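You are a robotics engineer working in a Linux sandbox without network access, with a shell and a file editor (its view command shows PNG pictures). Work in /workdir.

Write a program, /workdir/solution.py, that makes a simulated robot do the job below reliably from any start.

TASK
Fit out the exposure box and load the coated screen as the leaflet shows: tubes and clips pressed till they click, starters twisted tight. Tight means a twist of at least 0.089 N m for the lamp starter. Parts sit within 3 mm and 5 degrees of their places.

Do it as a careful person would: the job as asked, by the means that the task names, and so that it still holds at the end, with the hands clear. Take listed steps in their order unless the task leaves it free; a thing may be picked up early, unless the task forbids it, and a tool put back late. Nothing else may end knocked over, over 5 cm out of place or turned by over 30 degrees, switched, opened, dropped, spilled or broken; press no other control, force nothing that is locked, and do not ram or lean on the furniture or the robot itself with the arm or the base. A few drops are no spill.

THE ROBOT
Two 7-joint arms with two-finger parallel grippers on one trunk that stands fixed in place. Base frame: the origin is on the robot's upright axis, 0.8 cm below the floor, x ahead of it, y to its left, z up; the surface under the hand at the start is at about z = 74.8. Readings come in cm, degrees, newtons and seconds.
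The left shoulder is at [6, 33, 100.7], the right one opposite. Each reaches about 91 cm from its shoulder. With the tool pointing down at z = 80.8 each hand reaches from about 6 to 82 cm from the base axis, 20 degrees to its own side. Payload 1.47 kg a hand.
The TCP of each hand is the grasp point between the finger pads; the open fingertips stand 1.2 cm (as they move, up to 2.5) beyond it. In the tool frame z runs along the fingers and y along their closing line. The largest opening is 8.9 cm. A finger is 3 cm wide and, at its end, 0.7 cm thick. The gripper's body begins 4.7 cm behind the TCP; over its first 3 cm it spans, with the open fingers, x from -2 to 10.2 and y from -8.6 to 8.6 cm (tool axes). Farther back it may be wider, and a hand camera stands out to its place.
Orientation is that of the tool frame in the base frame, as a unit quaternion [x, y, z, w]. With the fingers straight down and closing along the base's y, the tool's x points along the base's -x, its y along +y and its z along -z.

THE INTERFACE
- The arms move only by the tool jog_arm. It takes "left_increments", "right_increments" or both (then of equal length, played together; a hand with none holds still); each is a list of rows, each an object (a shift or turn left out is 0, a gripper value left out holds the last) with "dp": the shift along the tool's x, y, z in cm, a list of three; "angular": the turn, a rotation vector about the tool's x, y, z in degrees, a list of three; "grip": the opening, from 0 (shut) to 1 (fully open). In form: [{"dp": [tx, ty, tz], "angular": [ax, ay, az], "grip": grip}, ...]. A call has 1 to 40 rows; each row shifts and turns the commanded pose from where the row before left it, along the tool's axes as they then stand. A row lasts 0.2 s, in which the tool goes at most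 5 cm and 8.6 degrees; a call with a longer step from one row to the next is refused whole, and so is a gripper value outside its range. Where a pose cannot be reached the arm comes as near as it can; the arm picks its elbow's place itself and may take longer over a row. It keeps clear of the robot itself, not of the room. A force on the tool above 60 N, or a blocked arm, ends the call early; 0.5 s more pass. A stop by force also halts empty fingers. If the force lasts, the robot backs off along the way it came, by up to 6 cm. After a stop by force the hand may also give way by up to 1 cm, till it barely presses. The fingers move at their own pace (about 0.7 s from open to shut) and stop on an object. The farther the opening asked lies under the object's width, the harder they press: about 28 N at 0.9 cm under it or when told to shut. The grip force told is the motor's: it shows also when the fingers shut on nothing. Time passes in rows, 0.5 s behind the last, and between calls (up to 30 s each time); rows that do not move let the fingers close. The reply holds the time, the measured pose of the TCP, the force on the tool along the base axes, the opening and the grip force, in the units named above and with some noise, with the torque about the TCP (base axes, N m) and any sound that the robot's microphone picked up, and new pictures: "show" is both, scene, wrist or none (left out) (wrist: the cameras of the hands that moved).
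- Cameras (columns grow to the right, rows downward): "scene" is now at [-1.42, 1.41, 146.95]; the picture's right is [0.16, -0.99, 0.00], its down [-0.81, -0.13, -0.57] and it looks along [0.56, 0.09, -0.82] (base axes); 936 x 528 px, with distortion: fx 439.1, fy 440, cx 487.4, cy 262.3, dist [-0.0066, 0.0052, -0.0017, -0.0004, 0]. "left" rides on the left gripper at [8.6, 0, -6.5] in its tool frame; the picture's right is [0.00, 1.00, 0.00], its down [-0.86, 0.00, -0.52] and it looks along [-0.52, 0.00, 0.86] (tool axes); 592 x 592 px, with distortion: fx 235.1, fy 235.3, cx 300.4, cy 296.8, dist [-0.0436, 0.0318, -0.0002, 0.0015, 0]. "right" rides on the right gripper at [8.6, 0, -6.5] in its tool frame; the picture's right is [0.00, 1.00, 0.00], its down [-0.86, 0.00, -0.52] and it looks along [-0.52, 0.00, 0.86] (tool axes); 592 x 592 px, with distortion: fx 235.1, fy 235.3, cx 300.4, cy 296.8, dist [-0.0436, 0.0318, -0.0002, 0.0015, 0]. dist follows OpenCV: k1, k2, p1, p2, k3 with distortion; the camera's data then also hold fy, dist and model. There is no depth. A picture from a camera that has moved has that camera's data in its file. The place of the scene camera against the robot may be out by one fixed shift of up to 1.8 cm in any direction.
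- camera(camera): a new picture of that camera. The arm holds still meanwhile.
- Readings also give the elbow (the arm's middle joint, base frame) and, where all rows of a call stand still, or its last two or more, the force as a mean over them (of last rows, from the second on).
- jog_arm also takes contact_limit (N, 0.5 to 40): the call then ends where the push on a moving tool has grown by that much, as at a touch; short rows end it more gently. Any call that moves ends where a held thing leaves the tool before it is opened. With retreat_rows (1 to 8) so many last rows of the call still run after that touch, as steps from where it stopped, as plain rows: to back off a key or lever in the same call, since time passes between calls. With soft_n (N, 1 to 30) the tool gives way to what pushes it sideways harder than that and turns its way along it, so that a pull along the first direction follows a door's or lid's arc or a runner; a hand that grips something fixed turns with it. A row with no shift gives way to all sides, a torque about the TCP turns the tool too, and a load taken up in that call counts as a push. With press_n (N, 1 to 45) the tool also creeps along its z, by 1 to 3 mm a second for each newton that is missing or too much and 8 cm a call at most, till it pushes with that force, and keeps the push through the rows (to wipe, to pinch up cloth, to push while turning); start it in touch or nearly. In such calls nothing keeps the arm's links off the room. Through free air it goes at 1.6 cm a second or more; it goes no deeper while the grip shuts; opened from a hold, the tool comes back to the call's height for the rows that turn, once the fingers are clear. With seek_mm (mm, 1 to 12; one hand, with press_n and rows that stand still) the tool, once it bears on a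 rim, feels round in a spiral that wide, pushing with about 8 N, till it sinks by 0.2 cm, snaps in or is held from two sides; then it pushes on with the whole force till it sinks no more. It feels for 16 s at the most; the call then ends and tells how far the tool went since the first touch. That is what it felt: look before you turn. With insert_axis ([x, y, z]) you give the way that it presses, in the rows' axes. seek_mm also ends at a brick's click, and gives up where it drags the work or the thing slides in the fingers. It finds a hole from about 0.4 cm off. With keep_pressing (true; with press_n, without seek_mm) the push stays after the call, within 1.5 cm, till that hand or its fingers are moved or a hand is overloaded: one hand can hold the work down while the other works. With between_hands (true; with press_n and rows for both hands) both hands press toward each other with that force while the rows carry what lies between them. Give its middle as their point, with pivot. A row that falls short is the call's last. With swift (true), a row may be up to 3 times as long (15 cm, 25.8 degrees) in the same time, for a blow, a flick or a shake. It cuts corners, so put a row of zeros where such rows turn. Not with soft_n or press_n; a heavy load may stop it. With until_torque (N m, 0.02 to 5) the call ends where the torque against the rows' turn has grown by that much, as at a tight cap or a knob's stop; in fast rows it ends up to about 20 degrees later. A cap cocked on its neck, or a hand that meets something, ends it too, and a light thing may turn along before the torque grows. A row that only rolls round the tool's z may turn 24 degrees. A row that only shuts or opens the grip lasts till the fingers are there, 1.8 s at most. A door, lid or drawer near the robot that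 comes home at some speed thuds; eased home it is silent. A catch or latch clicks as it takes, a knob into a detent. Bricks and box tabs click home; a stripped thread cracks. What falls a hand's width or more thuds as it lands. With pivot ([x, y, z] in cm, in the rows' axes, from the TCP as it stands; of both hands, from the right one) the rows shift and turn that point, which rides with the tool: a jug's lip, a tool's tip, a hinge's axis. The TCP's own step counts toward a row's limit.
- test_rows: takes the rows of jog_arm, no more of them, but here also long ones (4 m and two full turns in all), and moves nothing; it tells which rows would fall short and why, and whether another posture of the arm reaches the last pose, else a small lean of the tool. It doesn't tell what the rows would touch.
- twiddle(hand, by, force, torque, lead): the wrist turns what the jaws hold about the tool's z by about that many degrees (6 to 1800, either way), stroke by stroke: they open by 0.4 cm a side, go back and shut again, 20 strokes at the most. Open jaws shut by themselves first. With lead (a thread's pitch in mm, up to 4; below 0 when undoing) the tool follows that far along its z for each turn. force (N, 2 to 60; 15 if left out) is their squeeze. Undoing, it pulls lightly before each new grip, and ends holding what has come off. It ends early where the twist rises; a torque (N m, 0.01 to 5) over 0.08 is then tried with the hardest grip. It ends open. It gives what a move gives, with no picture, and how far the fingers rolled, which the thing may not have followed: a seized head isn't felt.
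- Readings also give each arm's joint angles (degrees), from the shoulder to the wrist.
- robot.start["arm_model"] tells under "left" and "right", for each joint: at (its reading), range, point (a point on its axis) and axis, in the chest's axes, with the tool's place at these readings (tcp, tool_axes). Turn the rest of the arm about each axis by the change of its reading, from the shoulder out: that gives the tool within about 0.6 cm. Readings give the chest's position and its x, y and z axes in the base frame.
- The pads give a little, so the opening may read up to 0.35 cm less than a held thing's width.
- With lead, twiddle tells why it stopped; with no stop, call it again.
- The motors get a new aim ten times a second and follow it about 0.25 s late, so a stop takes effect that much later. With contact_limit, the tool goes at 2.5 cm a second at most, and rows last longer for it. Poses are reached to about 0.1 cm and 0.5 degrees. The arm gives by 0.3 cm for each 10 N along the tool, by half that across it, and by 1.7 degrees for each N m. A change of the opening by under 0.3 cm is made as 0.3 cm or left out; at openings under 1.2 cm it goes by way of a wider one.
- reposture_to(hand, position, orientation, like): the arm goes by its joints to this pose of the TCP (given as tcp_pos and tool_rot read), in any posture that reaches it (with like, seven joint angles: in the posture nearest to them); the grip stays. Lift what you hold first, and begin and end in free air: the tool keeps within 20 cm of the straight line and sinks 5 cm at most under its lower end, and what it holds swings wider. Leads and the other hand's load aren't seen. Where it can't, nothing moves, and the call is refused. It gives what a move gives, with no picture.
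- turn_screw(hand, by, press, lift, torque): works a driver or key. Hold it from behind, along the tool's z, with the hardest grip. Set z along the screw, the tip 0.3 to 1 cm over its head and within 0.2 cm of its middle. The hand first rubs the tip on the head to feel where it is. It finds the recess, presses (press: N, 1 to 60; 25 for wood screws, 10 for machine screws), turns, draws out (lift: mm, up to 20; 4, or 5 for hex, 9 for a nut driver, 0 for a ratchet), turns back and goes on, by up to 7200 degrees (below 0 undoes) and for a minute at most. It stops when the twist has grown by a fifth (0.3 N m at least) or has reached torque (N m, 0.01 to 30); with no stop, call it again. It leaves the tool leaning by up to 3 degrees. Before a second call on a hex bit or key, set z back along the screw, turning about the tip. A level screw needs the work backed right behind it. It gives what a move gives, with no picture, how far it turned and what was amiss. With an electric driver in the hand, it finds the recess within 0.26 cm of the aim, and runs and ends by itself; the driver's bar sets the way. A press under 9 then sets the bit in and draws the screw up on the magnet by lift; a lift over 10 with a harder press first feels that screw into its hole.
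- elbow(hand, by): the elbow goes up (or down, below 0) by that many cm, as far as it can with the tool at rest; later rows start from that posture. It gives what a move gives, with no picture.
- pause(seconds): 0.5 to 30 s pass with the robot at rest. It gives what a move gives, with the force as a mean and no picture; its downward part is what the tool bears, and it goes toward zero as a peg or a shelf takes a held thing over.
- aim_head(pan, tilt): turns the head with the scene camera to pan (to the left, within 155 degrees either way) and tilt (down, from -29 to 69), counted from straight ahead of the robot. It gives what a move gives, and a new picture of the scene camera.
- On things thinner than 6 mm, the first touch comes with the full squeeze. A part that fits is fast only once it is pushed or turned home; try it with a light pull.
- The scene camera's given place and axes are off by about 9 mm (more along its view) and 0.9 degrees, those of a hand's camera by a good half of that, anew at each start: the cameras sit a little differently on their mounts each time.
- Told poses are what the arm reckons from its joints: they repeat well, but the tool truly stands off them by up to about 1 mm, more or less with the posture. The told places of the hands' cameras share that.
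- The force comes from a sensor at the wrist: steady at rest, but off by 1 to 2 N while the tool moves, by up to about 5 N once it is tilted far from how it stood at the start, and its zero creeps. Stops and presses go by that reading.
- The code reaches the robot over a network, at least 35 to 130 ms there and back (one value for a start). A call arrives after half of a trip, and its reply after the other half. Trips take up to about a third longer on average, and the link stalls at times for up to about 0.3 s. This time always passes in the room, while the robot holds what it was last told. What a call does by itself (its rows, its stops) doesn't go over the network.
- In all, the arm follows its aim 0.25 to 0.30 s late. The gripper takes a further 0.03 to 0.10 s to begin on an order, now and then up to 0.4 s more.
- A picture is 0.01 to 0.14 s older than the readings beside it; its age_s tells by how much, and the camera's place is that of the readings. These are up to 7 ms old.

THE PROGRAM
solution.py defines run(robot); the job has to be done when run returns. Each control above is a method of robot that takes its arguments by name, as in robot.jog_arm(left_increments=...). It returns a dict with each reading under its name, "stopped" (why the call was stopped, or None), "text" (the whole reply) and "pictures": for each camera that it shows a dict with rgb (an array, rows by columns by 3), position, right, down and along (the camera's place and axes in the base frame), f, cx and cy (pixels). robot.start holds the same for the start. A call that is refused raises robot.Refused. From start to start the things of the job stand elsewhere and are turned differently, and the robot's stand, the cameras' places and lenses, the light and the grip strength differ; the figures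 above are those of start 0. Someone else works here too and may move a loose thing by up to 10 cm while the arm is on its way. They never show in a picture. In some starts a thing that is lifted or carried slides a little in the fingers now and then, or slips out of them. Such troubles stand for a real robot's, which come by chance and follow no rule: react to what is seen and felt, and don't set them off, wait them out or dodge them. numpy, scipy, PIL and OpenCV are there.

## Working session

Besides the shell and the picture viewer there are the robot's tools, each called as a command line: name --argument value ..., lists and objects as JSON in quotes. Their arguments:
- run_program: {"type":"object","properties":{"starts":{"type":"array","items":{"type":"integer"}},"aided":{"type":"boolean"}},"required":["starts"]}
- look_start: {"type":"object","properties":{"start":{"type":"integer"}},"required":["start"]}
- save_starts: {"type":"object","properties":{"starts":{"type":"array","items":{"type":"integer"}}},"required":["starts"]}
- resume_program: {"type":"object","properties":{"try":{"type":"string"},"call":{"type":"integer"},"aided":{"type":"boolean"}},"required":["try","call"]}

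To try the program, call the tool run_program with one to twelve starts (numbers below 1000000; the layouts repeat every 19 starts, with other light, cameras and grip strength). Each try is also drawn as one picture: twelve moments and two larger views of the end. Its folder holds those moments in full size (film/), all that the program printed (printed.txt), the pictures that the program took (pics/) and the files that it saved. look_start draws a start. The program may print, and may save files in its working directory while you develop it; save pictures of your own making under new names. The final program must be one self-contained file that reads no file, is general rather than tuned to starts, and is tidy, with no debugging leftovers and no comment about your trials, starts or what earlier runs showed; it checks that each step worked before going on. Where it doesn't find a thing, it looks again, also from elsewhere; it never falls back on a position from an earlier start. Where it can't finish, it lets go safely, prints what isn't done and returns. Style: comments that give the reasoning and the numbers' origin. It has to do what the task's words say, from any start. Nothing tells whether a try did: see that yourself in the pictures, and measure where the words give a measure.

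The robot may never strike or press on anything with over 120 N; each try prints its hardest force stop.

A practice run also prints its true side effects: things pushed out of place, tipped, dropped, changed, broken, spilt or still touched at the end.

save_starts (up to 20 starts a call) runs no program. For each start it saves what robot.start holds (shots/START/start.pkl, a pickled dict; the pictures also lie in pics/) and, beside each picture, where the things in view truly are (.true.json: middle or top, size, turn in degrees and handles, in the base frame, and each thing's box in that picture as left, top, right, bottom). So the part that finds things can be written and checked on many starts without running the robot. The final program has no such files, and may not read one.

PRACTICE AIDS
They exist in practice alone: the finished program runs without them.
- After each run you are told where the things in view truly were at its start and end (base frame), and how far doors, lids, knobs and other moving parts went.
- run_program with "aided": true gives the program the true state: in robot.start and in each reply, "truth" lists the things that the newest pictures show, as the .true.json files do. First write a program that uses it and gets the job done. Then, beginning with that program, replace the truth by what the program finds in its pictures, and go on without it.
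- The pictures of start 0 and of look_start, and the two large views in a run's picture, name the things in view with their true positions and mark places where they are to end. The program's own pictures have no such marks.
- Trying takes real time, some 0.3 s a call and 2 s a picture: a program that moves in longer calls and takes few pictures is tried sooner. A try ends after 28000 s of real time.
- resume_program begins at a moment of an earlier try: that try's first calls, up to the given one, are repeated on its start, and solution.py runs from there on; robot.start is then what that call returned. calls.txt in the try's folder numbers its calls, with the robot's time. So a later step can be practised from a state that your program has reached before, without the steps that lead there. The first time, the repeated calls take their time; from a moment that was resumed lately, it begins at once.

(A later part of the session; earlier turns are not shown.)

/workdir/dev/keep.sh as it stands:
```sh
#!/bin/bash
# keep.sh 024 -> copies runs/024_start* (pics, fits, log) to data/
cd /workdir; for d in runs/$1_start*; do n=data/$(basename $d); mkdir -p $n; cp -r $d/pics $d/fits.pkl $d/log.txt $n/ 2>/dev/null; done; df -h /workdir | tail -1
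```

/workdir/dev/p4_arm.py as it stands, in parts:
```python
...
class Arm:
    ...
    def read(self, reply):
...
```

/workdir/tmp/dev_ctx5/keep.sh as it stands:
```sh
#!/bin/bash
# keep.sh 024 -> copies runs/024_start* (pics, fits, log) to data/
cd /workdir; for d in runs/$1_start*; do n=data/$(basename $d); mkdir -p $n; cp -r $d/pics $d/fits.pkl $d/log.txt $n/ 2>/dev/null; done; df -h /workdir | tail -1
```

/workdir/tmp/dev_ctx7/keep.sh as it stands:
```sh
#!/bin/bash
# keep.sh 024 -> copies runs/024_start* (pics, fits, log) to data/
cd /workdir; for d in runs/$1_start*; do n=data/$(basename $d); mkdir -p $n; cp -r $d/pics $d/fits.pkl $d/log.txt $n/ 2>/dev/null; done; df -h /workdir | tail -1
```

run_program --starts '[56,57,58,60,62,63,64,65,66,67]' --aided true

```text
start 56: the program ran to its end; ended at 1422 s after 870 calls; force stops 0; side effects: none; picture: runs/036_start56/film.png
truly, at the start (base frame, cm): exposure box middle [51.4, 23.5, 78.3], turned -87.0 degrees; acrylic pane middle [42.5, 64.3, 76.5], turned -86.0 degrees; coated screen middle [71.8, 69.9, 76.1], turned 108.0 degrees; pressure pad middle [69.9, -18.6, 77.8], turned 101.0 degrees; steel weight middle [59.0, -0.4, 78.1], turned -141.0 degrees; steel weight middle [58.1, -11.8, 78.1], turned 80.0 degrees; lamp tube middle [35.3, -13.9, 76.2], turned -86.0 degrees; lamp tube middle [40.0, -13.6, 76.2], turned -86.0 degrees; lamp tube middle [44.7, -13.3, 76.2], turned -86.0 degrees; lamp starter middle [48.5, 2.5, 75.7], turned 122.0 degrees; lamp starter middle [50.3, -6.8, 76.8], turned 94.0 degrees; lamp starter middle [50.7, -12.2, 76.8], turned 94.0 degrees; pane clip middle [51.1, -18.1, 75.9], turned 94.0 degrees; pane clip middle [41.7, -27.4, 75.9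], turned 59.0 degrees; pane clip middle [57.6, -17.6, 75.9], turned 94.0 degrees; pane clip middle [58.2, -32.5, 75.3], turned -164.0 degrees
truly, at the end (base frame, cm): exposure box middle [51.5, 23.5, 78.3], turned -87.0 degrees; acrylic pane middle [51.4, 23.5, 82.1], turned -87.0 degrees; coated screen middle [51.5, 23.6, 82.2], turned -87.0 degrees; pressure pad middle [51.5, 23.6, 84.0], turned 93.0 degrees; steel weight middle [51.2, 31.5, 87.4], turned -109.0 degrees; steel weight middle [51.8, 15.6, 87.4], turned 98.0 degrees; lamp tube middle [57.5, 26.7, 77.5], turned -88.0 degrees; lamp tube middle [45.1, 26.2, 77.5], turned -87.0 degrees; lamp starter middle [58.2, 11.6, 78.2], turned -3.0 degrees; lamp starter middle [52.0, 11.3, 78.2], turned 66.0 degrees; lamp starter middle [45.8, 11.0, 78.2], turned 67.0 degrees; pane clip middle [65.0, 13.1, 82.0], turned 108.0 degrees; pane clip middle [64.0, 35.0, 82.0], turned 116.0 degrees; pane clip middle [37.9, 33.9, 82.0], turned -95.0 degrees; pane clip middle [38.9, 11.9, 82.0], turned -116.0 degrees; pane board middle [51.8, 65.0, 74.7], turned -86.0 degrees
All parts are fitted.
calls 870 pics 101 time 1422 cpu 97

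start 57: the program ran to its end; ended at 1270 s after 777 calls; force stops 0; side effects: none; picture: runs/036_start57/film.png
truly, at the start (base frame, cm): exposure box middle [46.5, 22.0, 78.7], turned -6.0 degrees; acrylic pane middle [35.3, 63.0, 77.0], turned -90.0 degrees; coated screen middle [67.6, 64.8, 76.5], turned 40.0 degrees; pressure pad middle [65.3, -19.4, 78.2], turned 102.0 degrees; steel weight middle [50.3, -0.9, 78.6], turned 90.0 degrees; steel weight middle [50.3, -8.9, 78.6], turned 90.0 degrees; lamp tube middle [28.7, -11.3, 76.7], turned -90.0 degrees; lamp tube middle [33.4, -11.3, 76.7], turned -90.0 degrees; lamp tube middle [38.1, -11.3, 76.7], turned -90.0 degrees; lamp starter middle [55.2, -17.6, 76.5], turned 155.0 degrees; lamp starter middle [44.1, -5.3, 77.2], turned 90.0 degrees; lamp starter middle [45.1, -9.1, 76.5], turned -77.0 degrees; pane clip middle [42.7, -15.7, 76.4], turned 90.0 degrees; pane clip middle [44.0, -22.9, 76.4], turned 90.0 degrees; pane clip middle [50.6, -16.6, 76.4], turned 90.0 degrees; pane clip middle [54.7, -31.6, 75.8], turned -8.0 degrees
truly, at the end (base frame, cm): exposure box middle [46.4, 22.1, 78.7], turned -6.0 degrees; acrylic pane middle [46.4, 22.1, 82.6], turned 174.0 degrees; coated screen middle [46.4, 22.1, 82.6], turned -6.0 degrees; pressure pad middle [46.5, 22.1, 84.5], turned -6.0 degrees; steel weight middle [54.5, 21.2, 87.8], turned 113.0 degrees; steel weight middle [38.6, 23.0, 87.8], turned 114.0 degrees; lamp tube middle [44.1, 28.5, 77.9], turned -6.0 degrees; lamp tube middle [43.5, 22.4, 77.9], turned -6.0 degrees; lamp tube middle [42.8, 16.2, 77.9], turned -6.0 degrees; lamp starter middle [59.2, 26.9, 78.6], turned -46.0 degrees; pane clip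 middle [36.9, 36.3, 82.5], turned 161.0 degrees; pane clip middle [58.8, 33.9, 82.5], turned 146.0 degrees; pane clip middle [34.1, 10.2, 82.5], turned 98.0 degrees; pane clip middle [56.0, 7.9, 82.5], turned 29.0 degrees; pane board middle [44.7, 62.9, 75.1], turned -90.0 degrees
All parts are fitted.
calls 777 pics 94 time 1270 cpu 94

start 58: the program ran to its end; ended at 1605 s after 966 calls; force stops 0; side effects: none; picture: runs/036_start58/film.png
truly, at the start (base frame, cm): exposure box middle [48.7, 20.7, 77.2], turned -91.0 degrees; acrylic pane middle [43.5, 61.4, 75.4], turned -91.0 degrees; coated screen middle [75.7, 64.3, 74.9], turned 64.0 degrees; pressure pad middle [71.3, -18.8, 76.6], turned 77.0 degrees; steel weight middle [67.8, 1.4, 76.7], turned 98.0 degrees; steel weight middle [55.5, -10.9, 77.0], turned 155.0 degrees; lamp tube middle [33.3, -13.9, 75.1], turned -91.0 degrees; lamp tube middle [38.0, -14.0, 75.1], turned -91.0 degrees; lamp tube middle [42.7, -14.1, 75.1], turned -91.0 degrees; lamp starter middle [49.0, -2.8, 75.7], turned 89.0 degrees; lamp starter middle [48.8, -8.2, 75.7], turned 89.0 degrees; lamp starter middle [47.1, -11.5, 74.9], turned 80.0 degrees; pane clip middle [41.0, 0.3, 74.7], turned 119.0 degrees; pane clip middle [48.4, -25.8, 74.8], turned 89.0 degrees; pane clip middle [59.0, -19.7, 74.8], turned -143.0 degrees; pane clip middle [59.9, -29.7, 74.5], turned 162.0 degrees
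truly, at the end (base frame, cm): exposure box middle [48.6, 20.7, 77.2], turned -91.0 degrees; acrylic pane middle [48.6, 20.7, 81.0], turned -91.0 degrees; coated screen middle [48.7, 20.7, 81.1], turned 89.0 degrees; pressure pad middle [48.7, 20.8, 82.9], turned 89.0 degrees; steel weight middle [48.7, 12.7, 86.3], turned 92.0 degrees; steel weight middle [48.9, 28.6, 86.3], turned -158.0 degrees; lamp tube middle [54.9, 23.5, 76.4], turned -91.0 degrees; lamp tube middle [42.5, 23.8, 76.4], turned -91.0 degrees; lamp starter middle [48.3, 8.5, 77.1], turned 57.0 degrees; lamp starter middle [42.1, 8.6, 77.1], turned 102.0 degrees; lamp starter middle [54.5, 8.3, 77.1], turned -31.0 degrees; pane clip middle [62.0, 31.4, 80.9], turned -153.0 degrees; pane clip middle [35.8, 32.0, 80.9], turned 42.0 degrees; pane clip middle [35.3, 10.0, 80.9], turned -99.0 degrees; pane clip middle [61.5, 9.4, 80.9], turned -58.0 degrees; pane board middle [52.9, 61.2, 73.6], turned -91.0 degrees
pressure pad: the pressure pad is not in its place
steel weight: the steel weight slipped out of the fingers
All parts are fitted.
calls 966 pics 121 time 1605 cpu 122

start 60: the program ran to its end; ended at 1514 s after 917 calls; force stops 0; side effects: none; picture: runs/036_start60/film.png
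truly, at the start (base frame, cm): exposure box middle [62.5, 14.6, 77.5], turned 156.0 degrees; acrylic pane middle [66.2, 56.3, 75.7], turned -105.0 degrees; coated screen middle [88.9, 53.0, 75.3], turned 80.0 degrees; pressure pad middle [72.2, -24.0, 77.0], turned -104.0 degrees; steel weight middle [65.1, -11.4, 77.3], turned 76.0 degrees; steel weight middle [64.1, -20.7, 77.3], turned -105.0 degrees; lamp tube middle [41.5, -16.4, 75.5], turned -104.0 degrees; lamp tube middle [46.1, -17.5, 75.5], turned -104.0 degrees; lamp tube middle [50.7, -18.6, 75.5], turned -104.0 degrees; lamp starter middle [57.9, -8.2, 75.3], turned -12.0 degrees; lamp starter middle [58.0, -14.2, 76.0], turned 76.0 degrees; lamp starter middle [56.7, -19.4, 76.0], turned 76.0 degrees; pane clip middle [55.3, -25.1, 75.1], turned 76.0 degrees; pane clip middle [49.3, -33.1, 75.1], turned -7.0 degrees; pane clip middle [61.6, -26.7, 75.1], turned 76.0 degrees; pane clip middle [55.2, -42.1, 74.5], turned 48.0 degrees
truly, at the end (base frame, cm): exposure box middle [62.6, 14.8, 77.5], turned 156.0 degrees; acrylic pane middle [62.6, 14.8, 81.3], turned 156.0 degrees; coated screen middle [62.7, 14.8, 81.4], turned -24.0 degrees; pressure pad middle [62.6, 14.7, 83.2], turned -24.0 degrees; steel weight middle [70.1, 11.5, 86.6], turned 82.0 degrees; steel weight middle [55.3, 18.1, 86.6], turned -99.0 degrees; lamp tube middle [67.9, 19.2, 76.7], turned -24.0 degrees; lamp tube middle [62.8, 7.9, 76.7], turned -24.0 degrees; lamp starter middle [54.0, 25.4, 77.4], turned -41.0 degrees; lamp starter middle [51.5, 19.8, 77.4], turned 52.0 degrees; lamp starter middle [49.0, 14.1, 77.4], turned 52.0 degrees; pane clip middle [78.0, 22.2, 81.3], turned 109.0 degrees; pane clip middle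 [58.0, 31.2, 81.3], turned 29.0 degrees; pane clip middle [67.3, -1.7, 81.3], turned 82.0 degrees; pane clip middle [47.2, 7.3, 81.3], turned 116.0 degrees
coated screen: the coated screen is not in its place
All parts are fitted.
calls 917 pics 113 time 1514 cpu 108

start 62: the program ran to its end; ended at 1441 s after 866 calls; force stops 0; side effects: none; picture: runs/036_start62/film.png
truly, at the start (base frame, cm): exposure box middle [59.7, 11.4, 77.5], turned 167.0 degrees; acrylic pane middle [64.9, 55.7, 75.7], turned -103.0 degrees; coated screen middle [91.5, 50.2, 75.3], turned -110.0 degrees; pressure pad middle [71.0, -33.6, 76.9], turned -45.0 degrees; steel weight middle [58.8, -12.4, 77.3], turned 75.0 degrees; steel weight middle [57.2, -18.4, 77.3], turned -89.0 degrees; lamp tube middle [35.3, -17.2, 75.5], turned -105.0 degrees; lamp tube middle [39.8, -18.3, 75.5], turned -105.0 degrees; lamp tube middle [44.4, -19.5, 75.5], turned -105.0 degrees; lamp starter middle [53.1, -9.9, 76.0], turned 75.0 degrees; lamp starter middle [52.5, -16.1, 75.2], turned 72.0 degrees; lamp starter middle [50.4, -20.4, 76.0], turned 75.0 degrees; pane clip middle [48.9, -26.1, 75.1], turned 75.0 degrees; pane clip middle [36.8, -32.6, 75.0], turned -79.0 degrees; pane clip middle [54.1, -28.0, 75.1], turned -4.0 degrees; pane clip middle [53.6, -33.8, 75.1], turned 75.0 degrees
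truly, at the end (base frame, cm): exposure box middle [59.7, 11.4, 77.5], turned 167.0 degrees; acrylic pane middle [59.6, 11.4, 81.3], turned 167.0 degrees; coated screen middle [59.6, 11.3, 81.4], turned 167.0 degrees; pressure pad middle [59.5, 11.3, 83.2], turned -13.0 degrees; steel weight middle [67.4, 9.6, 86.6], turned 93.0 degrees; steel weight middle [51.8, 13.2, 86.6], turned -57.0 degrees; lamp tube middle [61.2, 4.7, 76.7], turned -13.0 degrees; lamp tube middle [64.0, 16.8, 76.7], turned -13.0 degrees; lamp tube middle [62.6, 10.7, 76.7], turned -13.0 degrees; lamp starter middle [49.1, 20.1, 77.4], turned 48.0 degrees; lamp starter middle [46.4, 8.0, 77.4], turned 11.0 degrees; pane clip middle [73.3, 21.7, 81.2], turned 123.0 degrees; pane clip middle [51.8, 26.6, 81.2], turned -35.0 degrees; pane clip middle [46.0, 1.0, 81.2], turned 43.0 degrees; pane clip middle [67.5, -3.8, 81.2], turned 105.0 degrees
All parts are fitted.
calls 866 pics 103 time 1441 cpu 100

start 63: the program ran to its end; ended at 1423 s after 852 calls; force stops 0; side effects: none; picture: runs/036_start63/film.png
truly, at the start (base frame, cm): exposure box middle [54.8, 21.5, 78.8], turned -93.0 degrees; acrylic pane middle [51.7, 62.2, 77.1], turned 85.0 degrees; coated screen middle [82.8, 67.4, 76.6], turned 57.0 degrees; pressure pad middle [77.9, -20.8, 78.3], turned -50.0 degrees; steel weight middle [62.0, -3.9, 78.7], turned 84.0 degrees; steel weight middle [61.2, -11.8, 78.7], turned 84.0 degrees; lamp tube middle [39.5, -12.2, 76.8], turned -96.0 degrees; lamp tube middle [44.1, -12.7, 76.8], turned -96.0 degrees; lamp tube middle [48.8, -13.1, 76.8], turned -96.0 degrees; lamp starter middle [55.9, -2.3, 77.3], turned 84.0 degrees; lamp starter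 middle [57.0, -6.6, 76.6], turned 79.0 degrees; lamp starter middle [56.5, -10.9, 76.6], turned 93.0 degrees; pane clip middle [54.6, -17.3, 76.5], turned 45.0 degrees; pane clip middle [47.1, -27.6, 76.4], turned -58.0 degrees; pane clip middle [60.8, -19.5, 76.5], turned 84.0 degrees; pane clip middle [57.4, -34.4, 75.9], turned -96.0 degrees
truly, at the end (base frame, cm): exposure box middle [54.5, 21.6, 78.8], turned -95.0 degrees; acrylic pane middle [54.5, 21.7, 82.7], turned 85.0 degrees; coated screen middle [54.5, 21.6, 82.7], turned 85.0 degrees; pressure pad middle [54.4, 21.6, 84.6], turned 86.0 degrees; steel weight middle [55.0, 29.6, 87.9], turned 110.0 degrees; steel weight middle [53.9, 13.7, 87.9], turned 110.0 degrees; lamp tube middle [60.9, 24.1, 78.1], turned -95.0 degrees; lamp tube middle [48.5, 25.1, 78.1], turned -95.0 degrees; lamp starter middle [47.3, 10.0, 78.8], turned 52.0 degrees; lamp starter middle [59.7, 9.0, 78.8], turned 4.0 degrees; pane clip middle [42.3, 33.6, 82.6], turned 85.0 degrees; pane clip middle [68.4, 31.6, 82.6], turned -66.0 degrees; pane clip middle [66.6, 9.6, 82.6], turned 169.0 degrees; pane clip middle [40.5, 11.7, 82.6], turned -40.0 degrees
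All parts are fitted.
calls 852 pics 106 time 1422 cpu 109

start 64: the program ran to its end; ended at 1352 s after 794 calls; force stops 0; side effects: none; picture: runs/036_start64/film.png
truly, at the start (base frame, cm): exposure box middle [56.5, 11.4, 77.5], turned -90.0 degrees; acrylic pane middle [47.2, 51.2, 75.8], turned -87.0 degrees; coated screen middle [70.1, 52.5, 75.3], turned -87.0 degrees; pressure pad middle [71.7, -22.2, 77.0], turned -90.0 degrees; steel weight middle [61.7, -11.6, 77.4], turned 90.0 degrees; steel weight middle [62.4, -22.0, 77.4], turned 140.0 degrees; lamp tube middle [40.1, -22.1, 75.5], turned -90.0 degrees; lamp tube middle [44.8, -22.1, 75.5], turned -90.0 degrees; lamp tube middle [49.5, -22.1, 75.5], turned -90.0 degrees; lamp starter middle [36.3, -26.6, 75.3], turned 90.0 degrees; lamp starter middle [55.5, -16.0, 76.0], turned 90.0 degrees; lamp starter middle [55.5, -21.4, 76.0], turned 90.0 degrees; pane clip middle [55.9, -11.1, 75.2], turned -62.0 degrees; pane clip middle [52.6, -37.0, 74.9], turned -71.0 degrees; pane clip middle [63.7, -31.5, 75.2], turned 9.0 degrees; pane clip middle [72.4, -43.1, 74.6], turned -145.0 degrees
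truly, at the end (base frame, cm): exposure box middle [56.5, 11.4, 77.5], turned -90.0 degrees; acrylic pane middle [56.5, 11.4, 81.4], turned -90.0 degrees; coated screen middle [56.6, 11.4, 81.4], turned -91.0 degrees; pressure pad middle [56.5, 11.4, 83.3], turned -91.0 degrees; steel weight middle [56.6, 19.4, 86.6], turned 119.0 degrees; steel weight middle [56.5, 3.5, 86.6], turned 155.0 degrees; lamp tube middle [62.7, 14.4, 76.7], turned -90.0 degrees; lamp tube middle [50.3, 14.4, 76.7], turned -90.0 degrees; lamp starter middle [50.2, -0.8, 77.4], turned -10.0 degrees; lamp starter middle [62.6, -0.8, 77.4], turned 74.0 degrees; pane clip middle [69.5, 0.3, 81.3], turned -172.0 degrees; pane clip middle [69.6, 22.3, 81.3], turned 50.0 degrees; pane clip middle [43.3, 0.5, 81.3], turned 56.0 degrees; pane clip middle [43.4, 22.5, 81.3], turned -64.0 degrees; pane board middle [56.6, 51.7, 73.9], turned -87.0 degrees
lamp starter: the lamp starter is not where it was
All parts are fitted.
calls 794 pics 102 time 1352 cpu 103

start 65: the program ran to its end; ended at 1238 s after 735 calls; force stops 0; side effects: none; picture: runs/036_start65/film.png
truly, at the start (base frame, cm): exposure box middle [50.6, 17.7, 78.8], turned -92.0 degrees; acrylic pane middle [46.4, 55.2, 77.1], turned -93.0 degrees; coated screen middle [74.1, 55.6, 76.6], turned -62.0 degrees; pressure pad middle [76.6, -21.7, 78.1], turned -109.0 degrees; steel weight middle [63.7, -10.1, 78.7], turned 130.0 degrees; steel weight middle [58.5, -16.6, 78.7], turned 86.0 degrees; lamp tube middle [36.7, -17.4, 76.8], turned -94.0 degrees; lamp tube middle [41.4, -17.7, 76.8], turned -94.0 degrees; lamp tube middle [46.1, -18.1, 76.8], turned -94.0 degrees; lamp starter middle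 [41.9, -4.0, 76.6], turned 118.0 degrees; lamp starter middle [52.6, -12.5, 77.3], turned 86.0 degrees; lamp starter middle [52.1, -17.9, 77.3], turned 86.0 degrees; pane clip middle [51.7, -23.8, 76.5], turned 86.0 degrees; pane clip middle [51.3, -32.1, 76.5], turned -51.0 degrees; pane clip middle [63.3, -24.5, 76.5], turned 41.0 degrees; pane clip middle [57.4, -32.7, 76.5], turned 123.0 degrees
truly, at the end (base frame, cm): exposure box middle [50.6, 17.7, 78.8], turned -92.0 degrees; acrylic pane middle [50.6, 17.7, 82.7], turned -92.0 degrees; coated screen middle [50.6, 17.7, 82.7], turned -92.0 degrees; pressure pad middle [50.7, 17.6, 84.6], turned -92.0 degrees; steel weight middle [50.4, 9.8, 87.9], turned 157.0 degrees; steel weight middle [51.0, 25.6, 87.9], turned 128.0 degrees; lamp tube middle [44.5, 20.9, 78.0], turned -92.0 degrees; lamp tube middle [56.9, 20.4, 78.0], turned -92.0 degrees; lamp starter middle [50.1, 5.5, 78.7], turned -11.0 degrees; lamp starter middle [43.9, 5.7, 78.7], turned 54.0 degrees; lamp starter middle [56.3, 5.2, 78.7], turned 68.0 degrees; pane clip middle [64.1, 28.2, 82.6], turned 127.0 degrees; pane clip middle [63.3, 6.2, 82.6], turned -114.0 degrees; pane clip middle [37.9, 29.1, 82.6], turned 36.0 degrees; pane clip middle [37.1, 7.1, 82.6], turned 176.0 degrees; pane board middle [55.8, 54.6, 75.2], turned -93.0 degrees
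pane clip: no hand can take the pane clip to its place
All parts are fitted.
calls 735 pics 94 time 1238 cpu 92

start 66: the program ran to its end; ended at 1652 s after 830 calls; force stops 0; side effects: none; picture: runs/036_start66/film.png
truly, at the start (base frame, cm): exposure box middle [49.8, 25.2, 77.3], turned -75.0 degrees; acrylic pane middle [34.3, 64.1, 75.5], turned -76.0 degrees; coated screen middle [60.9, 75.9, 75.1], turned -40.0 degrees; pressure pad middle [81.8, -3.1, 76.6], turned -23.0 degrees; steel weight middle [60.7, 2.3, 77.1], turned 101.0 degrees; steel weight middle [61.0, -4.2, 77.1], turned -170.0 degrees; lamp tube middle [41.4, -12.1, 75.3], turned -79.0 degrees; lamp tube middle [46.0, -11.2, 75.3], turned -79.0 degrees; lamp tube middle [50.6, -10.3, 75.3], turned -79.0 degrees; lamp starter middle [54.4, 2.1, 75.8], turned 101.0 degrees; lamp starter middle [53.0, -3.7, 75.1], turned 12.0 degrees; lamp starter middle [56.4, -8.5, 75.8], turned 101.0 degrees; pane clip middle [57.5, -14.3, 74.9], turned 101.0 degrees; pane clip middle [50.0, -25.6, 74.7], turned -154.0 degrees; pane clip middle [65.0, -12.3, 74.9], turned 34.0 degrees; pane clip middle [66.9, -27.8, 74.3], turned -44.0 degrees
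truly, at the end (base frame, cm): exposure box middle [49.7, 25.2, 77.3], turned -75.0 degrees; acrylic pane middle [49.8, 25.2, 81.1], turned -75.0 degrees; coated screen middle [49.8, 25.2, 81.2], turned -75.0 degrees; pressure pad middle [89.6, -4.1, 76.5], turned -24.0 degrees; steel weight middle [60.6, 2.3, 77.1], turned 101.0 degrees; steel weight middle [60.9, -4.2, 77.1], turned -170.0 degrees; lamp tube middle [43.0, 26.5, 76.5], turned -75.0 degrees; lamp starter middle [52.9, 13.4, 77.2], turned 73.0 degrees; lamp starter middle [46.9, 11.8, 77.2], turned 85.0 degrees; pane clip middle [65.2, 17.9, 81.1], turned 132.0 degrees; pane clip middle [59.5, 39.2, 81.1], turned -159.0 degrees; pane clip middle [34.2, 32.5, 81.1], turned 109.0 degrees; pane clip middle [39.9, 11.2, 81.1], turned 17.0 degrees; pane board middle [43.4, 66.3, 73.7], turned -76.0 degrees
pressure pad: the pressure pad is not where it was
pressure pad: no hand can take the pressure pad to its place
pressure pad: no hand can take the pressure pad to its place
pressure pad: no hand can take the pressure pad to its place
pressure pad: no hand can take the pressure pad to its place
pressure pad: no hand can take the pressure pad to its place
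pressure pad: no pressure pad is to be seen
Stopped: cannot fit every pressure pad.
Not fitted: 1 x pressure pad, 2 x steel weight
calls 830 pics 129 time 1652 cpu 243

start 67: the program ran to its end; ended at 2600 s after 1823 calls; force stops 0; side effects: ex tube2 is still touched; picture: runs/036_start67/film.png
truly, at the start (base frame, cm): exposure box middle [51.5, 25.8, 78.7], turned -83.0 degrees; acrylic pane middle [40.5, 65.8, 76.9], turned -87.0 degrees; coated screen middle [71.7, 68.6, 76.5], turned -169.0 degrees; pressure pad middle [72.7, -8.7, 78.2], turned -87.0 degrees; steel weight middle [62.2, 1.3, 78.5], turned 93.0 degrees; steel weight middle [62.6, -6.7, 78.5], turned 93.0 degrees; lamp tube middle [41.1, -10.3, 76.7], turned -87.0 degrees; lamp tube middle [45.8, -10.1, 76.7], turned -87.0 degrees; lamp tube middle [50.5, -9.8, 76.7], turned -87.0 degrees; lamp starter middle [58.9, 7.1, 75.8], turned -151.0 degrees; lamp starter middle [56.9, -3.7, 76.4], turned 101.0 degrees; lamp starter middle [56.5, -8.8, 77.2], turned 93.0 degrees; pane clip middle [57.3, -15.7, 76.3], turned -50.0 degrees; pane clip middle [60.3, -23.3, 76.3], turned 171.0 degrees; pane clip middle [63.3, -14.4, 76.3], turned 93.0 degrees; pane clip middle [71.4, -31.8, 75.7], turned 154.0 degrees
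truly, at the end (base frame, cm): exposure box middle [51.5, 25.8, 78.7], turned -83.0 degrees; acrylic pane middle [40.5, 65.8, 76.9], turned -87.0 degrees; coated screen middle [71.7, 68.6, 76.5], turned -169.0 degrees; steel weight middle [62.2, 1.3, 78.5], turned 93.0 degrees; steel weight middle [62.6, -6.7, 78.5], turned 93.0 degrees; lamp tube middle [41.1, -10.3, 76.7], turned -87.0 degrees; lamp tube middle [45.8, -10.1, 76.7], turned -87.0 degrees; lamp tube middle [45.0, 28.1, 80.3], turned 97.0 degrees; lamp starter middle [58.9, 7.1, 75.8], turned -151.0 degrees; lamp starter middle [56.9, -3.7, 76.5], turned 101.0 degrees; lamp starter middle [56.5, -8.8, 77.2], turned 93.0 degrees; pane clip middle [57.2, -15.7, 76.3], turned -50.0 degrees; pane clip middle [60.2, -23.3, 76.3], turned 171.0 degrees; pane board middle [49.9, 66.3, 75.1], turned -87.0 degrees; lamp board middle [57.7, -9.5, 75.6], turned -87.0 degrees; exposure leaflet middle [90.5, 24.8, 88.1], turned -82.0 degrees
lamp tube: the lamp tube does not go home
lamp tube: the lamp tube does not go home
lamp tube: the lamp tube does not go home
lamp tube: the lamp tube does not go home
lamp tube: the lamp tube does not go home
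lamp tube: the lamp tube does not go home
lamp tube: the lamp tube does not go home
lamp tube: the lamp tube does not go home
lamp tube: the lamp tube does not go home
~~~~~~^^^^^^^^^^^^^^^^^^^^^^^^^^^^^^^^^^^^
  File "solution.py", line 915, in settle
    self.go(pose, shift=0.5, turning=2.0)
    ~~~~~~~^^^^^^^^^^^^^^^^^^^^^^^^^^^^^^
  File "solution.py", line 859, in go
    return self.jog(rows, **options)
           ~~~~~~~~^^^^^^^^^^^^^^^^^
  File "solution.py", line 847, in jog
    reply = self.read(self.robot.jog_arm(**{self.side + "_increments": rows[k:k + 40]}, **options))
                      ~~~~~~~~~~~~~~~~~~^^^^^^^^^^^^^^^^^^^^^^^^^^^^^^^^^^^^^^^^^^^^^^^^^^^^^^^^^^
  File "solution.py", line 1881, in g
    if _S['t'] > 2600: raise RuntimeError('dev time cap')
                       ^^^^^^^^^^^^^^^^^^^^^^^^^^^^^^^^^^
RuntimeError: dev time cap

calls 1823 pics 158 time 2600 cpu 111
```

```bash
cd /workdir; dev/keep.sh 036 >/dev/null 2>&1; ls data | grep 036; awk '/===== lamp tube/,0' runs/036_start67/log.txt | grep -v "share 0.[0-2]" | cut -c1-200 | head -90
```

```text
036_start56
036_start57
036_start58
036_start60
036_start62
036_start63
036_start64
036_start65
036_start66
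036_start67
[33 87 p15]  ===== lamp tube
[33 87 p15]  pick lamp tube@[ 41.13 -10.28  76.71] opt(left c0.7 lean0 op3.2 [ 41.13 -10.28  76.71]) opt(left c0.3 lean0 op3.2 [51.18 28.89 77.91])
[36 126 p16]   fit lamp tube 1 step [ 0.02 -0.02 -0.    0.02  0.    0.18] share 0.99 err [0.05 0.   0.01] tilt 10
[39 131 p17]   fit lamp tube 1 step [-0.   -0.01 -0.02  0.15  0.01 -0.07] share 0.99 err [ 0.05 -0.01 -0.  ] tilt 10
[39 131 p17]   fit lamp tube 2 step [-0.    0.   -0.    0.01  0.01 -0.  ] share 0.99 err [ 0.05 -0.01 -0.01] tilt 10
[39 131 p17]   fit lamp tube 2 step [ 0.   -0.    0.01  0.    0.    0.05] share 0.99 err [ 0.05 -0.01 -0.  ] tilt 10
[47 138 p17]   close_on left lamp tube@[ 41.15 -10.31  76.7 ] 
[48 139 p17]    => w 1.56 F [0.6 0.2 0.4] j [ 35.  32.  17. 107. -13.  43. -28.]
[49 141 p17]   => True WEIGHT lamp tube 0.1 w 1.56
[49 141 p17]  place opt(left c0.3 lean0 op3.2 [51.18 28.89 77.91]) P[-3.   0.   3.1]
[51 145 p18]   in hand lamp tube step [ 0.04  0.   -0.01] [-0.  -0.5  0. ] share 0.91 was err [0.   0.06 0.03] tilt 11 now err [0.01 0.02 0.03] tilt 11
[51 145 p18]   fit exposure box 1 step [ 0.   -0.04 -0.03  0.    0.   -0.01] share 0.85 err [ 0.05  0.08 -0.01]
[53 149 p19]   in hand lamp tube step [ 0.02 -0.01  0.01] [ 0.   0.1 -0. ] share 0.82 was err [-0.01  0.09  0.07] tilt 10 now err [-0.    0.08  0.07] tilt 10
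[53 149 p19]   fit exposure box 2 step [ 0.01  0.   -0.    0.    0.   -0.03] share 0.76 err [ 0.06  0.08 -0.02]
[57 153 p19]   seat_tube left P[51.17 29.   79.51]
[57 153 p19]    press P[51.17 29.   79.51] 3.00
[70 168 p19]     => 0.04 F [ 0.  -0.2  3.2] click False
[70 168 p19]    press P[51.17 29.   79.51] 26.00
[78 178 p19]     => -0.06 F [-4.2  1.2 28. ] click False
[78 178 p19]    => False off [ 0.07  0.03 -0.06] F [-4.2  1.2 28. ] M [-0.13  0.09 -0.03] 
[78 178 p19]   holds_fast left P[51.17 29.   79.51]
[85 186 p19]    => False
[88 190 p20]   in hand lamp tube step [-0.03  0.02 -0.07] [-0.  -0.6  0. ] share 0.89 was err [ 0.01 -0.01 -0.04] tilt 11 now err [-0.01  0.01  0.03] tilt 11
[88 190 p20]   fit exposure box 1 step [-0.    0.02  0.02  0.   -0.   -0.01] share 0.75 err [0.05 0.1  0.  ]
[90 193 p21]   in hand lamp tube step [-0.01 -0.02  0.01] [ 0.   0.2 -0. ] share 0.82 was err [-0.02  0.01  0.05] tilt 11 now err [-0.    0.02  0.05] tilt 11
[90 193 p21]   fit exposure box 2 step [-0.02  0.01  0.01  0.    0.   -0.06] share 0.68 err [0.03 0.11 0.02]
[94 198 p21]   seat_tube left P[51.16 29.   79.48]
[94 198 p21]    press P[51.16 29.   79.48] 3.00
[107 213 p21]     => -0.02 F [-0.6 -0.3  3.8] click False
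[107 213 p21]    press P[51.16 29.   79.48] 26.00
[115 223 p21]     => -0.09 F [-2.9  0.7 26.3] click False
[115 223 p21]    => False off [ 0.07  0.03 -0.09] F [-2.9  0.7 26.3] M [-0.08  0.09 -0.07] 
[115 223 p21]   holds_fast left P[51.16 29.   79.48]
[125 234 p21]    => False
[128 239 p22]   in hand lamp tube step [ 0.05 -0.01 -0.01] [ 0.  -0.3 -0. ] share 0.81 was err [ 0.    0.09 -0.04] tilt 11 now err [ 0.01  0.04 -0.03] tilt 11
[128 239 p22]   fit exposure box 1 step [ 0.03 -0.02 -0.02  0.    0.    0.06] share 0.77 err [ 0.06  0.09 -0.  ]
[130 242 p23]   in hand lamp tube step [ 0.    0.03 -0.  ] [-0.  -0.1  0.1] share 0.74 was err [ 0.03  0.07 -0.04] tilt 11 now err [-0.    0.06 -0.04] tilt 11
[130 242 p23]   fit exposure box 2 step [ 0.    0.   -0.    0.    0.    0.03] share 0.69 err [ 0.06  0.09 -0.01]
[131 244 p23]   seat_tube left P[51.22 28.9  79.45]
[131 244 p23]    press P[51.22 28.9  79.45] 3.00
[144 259 p23]     => -0.06 F [-1.2 -0.3  3.4] click False
[144 259 p23]    press P[51.22 28.9  79.45] 26.00
[152 269 p23]     => -0.16 F [-3.4  0.7 26.2] click False
[152 269 p23]    => False off [ 0.02  0.01 -0.16] F [-3.4  0.7 26.2] M [-0.15  0.05 -0.07] 
[152 269 p23]   holds_fast left P[51.22 28.9  79.45]
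[159 277 p23]    => False
[162 281 p24]   in hand lamp tube step [-0.02 -0.   -0.11] [-0. -1.  0.] share 0.90 was err [ 0.05 -0.03 -0.11] tilt 11 now err [ 0.05 -0.01 -0.01] tilt 11
[162 281 p24]   fit exposure box 1 step [-0.02 -0.   -0.02  0.    0.   -0.01] share 0.77 err [ 0.04  0.09 -0.02]
[164 284 p25]   in hand lamp tube step [ 0.   -0.02 -0.  ] [ 0. -0. -0.] share 0.83 was err [ 0.    0.01 -0.  ] tilt 11 now err [0.02 0.01 0.  ] tilt 11
[164 284 p25]   fit exposure box 2 step [ 0.01  0.   -0.    0.    0.   -0.02] share 0.66 err [ 0.04  0.09 -0.03]
[168 289 p25]   seat_tube left P[51.15 29.19 79.32]
[168 289 p25]    press P[51.15 29.19 79.32] 3.00
[180 303 p25]     => -0.01 F [ 0.1 -1.8  4.5] click False
[180 303 p25]    press P[51.15 29.19 79.32] 26.00
[188 313 p25]     => -0.10 F [-1.9 -0.6 26.8] click False
[188 313 p25]    => False off [-0.02 -0.02 -0.1 ] F [-1.9 -0.6 26.8] M [0.09 0.06 0.19] 
[188 313 p25]   holds_fast left P[51.15 29.19 79.32]
[198 325 p25]    => False
[199 327 p25]   TROUBLE the lamp tube does not go home
[199 327 p25]  empty_hands
[199 327 p25]   set_down opt(left c0.7 lean0 op3.2 [ 41.13 -10.28  76.71])
[201 332 p26]    in hand lamp tube step [ 0.01 -0.01 -0.  ] [ 0.  -0.2 -0.1] share 0.80 was err [-0.   -0.02 -0.12] tilt 11 now err [ 0.01 -0.03 -0.12] tilt 11
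[203 336 p27]    in hand lamp tube step [ 0.01  0.01 -0.01] [-0.  0.  0.] share 0.85 was err [ 0.04  0.04 -0.17] tilt 11 now err [ 0.03  0.03 -0.16] tilt 11
[206 339 p27]    press P[ 41.13 -10.08  78.15] 1.60
[213 347 p27]     => -0.19 F [ 0.3 -1.   2.2] click False
[215 349 p27]  look_again lamp tube
[223 371 p30]   review  
[223 371 p30]    fit lamp tube 3 step [0.02 0.04 0.01 0.08 0.02 0.19] share 0.87 err [0.05 0.06 0.  ] tilt 11
[223 371 p30]    fit lamp tube 3 step [-0.    0.    0.    0.    0.    0.01] share 0.87 err [0.05 0.07 0.01] tilt 11
[223 371 p30]    fit lamp tube 3 step [ 0.02  0.04  0.01 -0.03  0.01  0.08] share 0.95 err [0.05 0.11 0.02] tilt 11
[223 371 p30]    fit lamp tube 3 step [-0.   -0.   -0.   -0.   -0.   -0.01] share 0.96 err [0.05 0.11 0.02] tilt 11
[223 371 p30]    fit pane clip 3 step [ 0.03  0.01 -0.   -2.22 -0.92 -0.  ] share 0.92 err [-0.    0.12  0.11]
[223 371 p30]    fit pane clip 3 step [ -0.    -0.04   0.01 -16.65  -0.47  -0.15] share 0.91 err [-0.    0.09  0.13]
[223 371 p30]    fit pane clip 3 step [  0.03  -0.02  -0.01  -9.34 -14.54   0.28] share 0.91 err [0.01 0.1  0.12]
[223 371 p30]    fit pane clip 3 step [  0.04   0.01  -0.01   5.62 -14.52   0.67] share 0.91 err [0.01 0.12 0.11]
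[223 371 p30]    fit pane clip 3 step [ 0.    0.03 -0.   13.1  -0.86  0.25] share 0.91 err [-0.    0.14  0.12]
[223 371 p30]    fit pane clip 3 step [-0.04  0.01  0.    5.48 13.02 -0.6 ] share 0.92 err [-0.01  0.13  0.12]
[223 371 p30]    fit pane clip 3 step [-0.03 -0.02  0.   -9.59 13.03 -0.53] share 0.91 err [-0.01  0.11  0.12]
[223 371 p30]    fit pane clip 3 step [-0.01  0.01  0.01 -0.   -0.   -0.  ] share 0.92 err [0.   0.1  0.12]
[223 371 p30]    fit pane clip 2 step [ 0.02  0.01 -0.   -1.22 -0.69  0.  ] share 0.84 err [0.05 0.13 0.1 ]
[223 371 p30]    fit pane clip 2 step [ -0.02  -0.01   0.01 -15.61   0.75   0.21] share 0.84 err [0.05 0.13 0.12]
[223 371 p30]    fit pane clip 2 step [ -0.02   0.03   0.    -6.7  -11.1    0.08] share 0.78 err [0.06 0.14 0.11]
[223 371 p30]    fit pane clip 2 step [  0.01   0.03  -0.     8.1  -13.47  -0.09] share 0.82 err [0.05 0.13 0.11]
[223 371 p30]    fit pane clip 2 step [ 0.01  0.03 -0.01 13.85 -1.38  0.43] share 0.84 err [0.05 0.14 0.1 ]
[223 371 p30]    fit pane clip 2 step [-0.01  0.01 -0.01  5.78 12.29 -0.36] share 0.82 err [0.06 0.15 0.1 ]
[223 371 p30]    fit pane clip 2 step [ 0.09  0.03 -0.04 -6.74 10.23 -0.21] share 0.78 err [0.12 0.14 0.07]
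[223 371 p30]    fit pane clip 2 step [-0.01  0.01  0.02 -0.    0.    0.  ] share 0.82 err [0.05 0.13 0.12]
[223 371 p30]    fit pane clip 3 step [ 0.04  0.03  0.01 -0.69 -0.95 -0.  ] share 0.86 err [0.12 0.14 0.1 ]
[223 371 p30]    fit pane clip 3 step [ -0.    -0.03  -0.   -16.28  -0.95  -0.28] share 0.87 err [0.12 0.14 0.1 ]
[223 371 p30]    fit pane clip 3 step [  0.03  -0.02  -0.01  -8.64 -14.89   0.03] share 0.86 err [0.12 0.14 0.1 ]
```

```bash
cd /workdir; python3 - <<'E'
import re,glob,numpy as np
for f in sorted(glob.glob('/workdir/data/03[256]_*/log.txt')):
    L=open(f).read().split('\n'); out=[]; cl=[]; kind=None
    for i,l in enumerate(L):
        if 'seat_tube' in l: kind='t'; lv=len(re.match(r'\[.*?\]( *)',l).group(1)); n0=None
        elif 'seat_clip' in l: kind='c'; lv=len(re.match(r'\[.*?\]( *)',l).group(1)); n0=None
        m=re.match(r'\[(\d+) .*?\]( *)=> (\S+) .*F \[(.*?)\]',l)
        if kind and m:
            if len(m.group(2))==lv+1:
                F=float(m.group(4).split()[2])
                if kind=='t': out.append('%.0f%s'%(F,'' if m.group(3)=='True' else 'x'))
                else: cl.append('%.0f+%d%s'%(F,int(m.group(1))-n0,'' if m.group(3)=='True' else 'x'))
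                kind=None
            else: n0=int(m.group(1))
    print(f[14:25],' '.join(out[:8]).ljust(34),'|',' '.join(cl[:8]))
E
awk '/===== pressure/,0' runs/036_start66/log.txt | grep -v "share 0.[0-2]" | grep -v "steel" | cut -c1-200 | head -40
```

```text
032_start39 6 21 6                             | 0+0 17+0x 18+0x 20+0x 21+0x 0+0 3+0 13+0
032_start44 4 4 7                              | 0+0 11+0 11+0 9+0
032_start46 5 8 7                              | 11+0 11+0 12+0 18+0x 9+0x 19+0x 9+0
032_start47 26x 29x 8 6 8                      | 8+0 7+0 8+0 0+0
032_start48 8 27 9                             | 34+0 35+0 17+0x 21+0x 20+0x 12+0x 39+0 16+0x
032_start49 15 9 1                             | 9+0 3+0 11+0 1+0
[714 1172 p82]  ===== pressure pad
[714 1172 p82]  pick pressure pad@[81.79 -3.2  73.86] opt(left c5.6 lean38 op3.2 [81.79 -3.2  73.86]) opt(left c3.6 lean40 op3.2 [49.87 25.22 80.34])
[716 1180 p83]   TROUBLE the pressure pad is not where it was
[716 1180 p83]  empty_hands
[716 1180 p83]  look_again pressure pad
[725 1211 p86]   review  
[725 1211 p86]    find pressure pad 1 [0.78 0.75 0.74 0.31 0.27 0.27 0.25]
[725 1211 p86]    fit pressure pad 3 step [ 0.    0.01 -0.01  0.04  0.    0.01] share 0.79 err [ 0.05 -0.12  0.02] tilt 1
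[725 1211 p86]    fit pressure pad 3 step [ 0.24 -0.04 -0.09  0.3  -0.72 -0.46] share 0.30 err [-4.51  1.9   0.02] tilt 1
[725 1211 p86]    fit pressure pad 3 step [ 0.13  0.   -0.1   0.42 -0.18 -0.05] share 0.30 err [-3.41  1.42 -0.01] tilt 1
[725 1211 p86]    fit pressure pad 3 step [ 0.12  0.03 -0.13  0.32 -0.26 -0.15] share 0.33 err [-2.23  0.93 -0.06] tilt 1
[725 1211 p86]    fit pressure pad 3 step [ 0.41 -0.12 -0.11  0.43  0.06  0.1 ] share 0.36 err [-0.73  0.25 -0.07] tilt 1
[725 1211 p86]    fit pressure pad 3 step [-0.5   0.3  -0.13  0.2  -0.29 -0.19] share 0.49 err [ 0.72 -0.35 -0.14] tilt 1
[725 1211 p86]    fit pressure pad 3 step [-0.12  0.13 -0.13  0.4   0.28  0.26] share 0.31 err [ 2.32 -1.05 -0.16] tilt 1
[725 1211 p86]    => wei[60.6  2.4 74. ] wei[61.  -4.2 74.1] pad[89.6 -4.2 73.7]
[725 1211 p86]  empty_hands
[725 1211 p86]  look_again pressure pad
[733 1247 p89]   review  
[733 1247 p89]    find pressure pad 1 [0.82 0.8  0.78 0.55 0.31 0.27 0.27]
[733 1247 p89]    fit pressure pad 3 step [ 0.01  0.   -0.01  0.11 -0.06 -0.  ] share 0.81 err [ 0.03 -0.09  0.07] tilt 1
[733 1247 p89]    fit pressure pad 3 step [ 0.07 -0.02  0.01  0.    0.   -0.04] share 0.73 err [ 0.08 -0.11  0.08] tilt 1
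[733 1247 p89]    => wei[60.6  2.4 74. ] wei[61.  -4.2 74.1] pad[89.7 -4.2 73.8]
[733 1247 p89]  empty_hands
[733 1247 p89]  look_again pressure pad
[741 1282 p92]   review  
[741 1282 p92]    find pressure pad 1 [0.83 0.79 0.31 0.3  0.27 0.26 0.25]
[741 1282 p92]    fit pressure pad 3 step [-0.   -0.01 -0.   -0.07  0.    0.01] share 0.79 err [ 0.03 -0.12  0.06] tilt 1
[741 1282 p92]    fit pressure pad 3 step [ 0.54 -0.22 -0.07  0.35  0.17 -0.04] share 0.38 err [-0.62  0.16  0.  ] tilt 1
[741 1282 p92]    fit pressure pad 3 step [-0.8   0.38 -0.1   0.23  0.31  0.08] share 0.61 err [ 0.44 -0.27 -0.06] tilt 1
[741 1282 p92]    fit pressure pad 3 step [ 0.11 -0.02 -0.1   0.4   0.38  0.13] share 0.30 err [ 2.54 -1.2  -0.08] tilt 1
[741 1282 p92]    fit pressure pad 3 step [ 0.06 -0.01  0.03  0.    0.   -0.06] share 0.72 err [ 0.07 -0.13  0.08] tilt 1
[741 1282 p92]    => wei[60.6  2.4 74. ] wei[61.  -4.2 74.1] pad[89.7 -4.2 73.8]
[741 1282 p92]  empty_hands
[741 1282 p92]  look_again pressure pad
[749 1318 p95]   review  
[749 1318 p95]    find pressure pad 1 [0.8  0.8  0.8  0.3  0.26 0.26 0.25]
[749 1318 p95]    fit pressure pad 3 step [-0.   -0.   -0.   -0.03  0.    0.01] share 0.80 err [ 0.01 -0.13  0.07] tilt 1
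[749 1318 p95]    fit pressure pad 3 step [ 0.07 -0.01  0.02  0.    0.   -0.06] share 0.71 err [ 0.06 -0.14  0.1 ] tilt 1
[749 1318 p95]    => wei[60.6  2.4 74. ] wei[61.  -4.2 74.1] pad[89.7 -4.2 73.8]
[749 1318 p95]  empty_handsTraceback (most recent call last):
  File "<stdin>", line 6, in <module>
AttributeError: 'NoneType' object has no attribute 'group'
```

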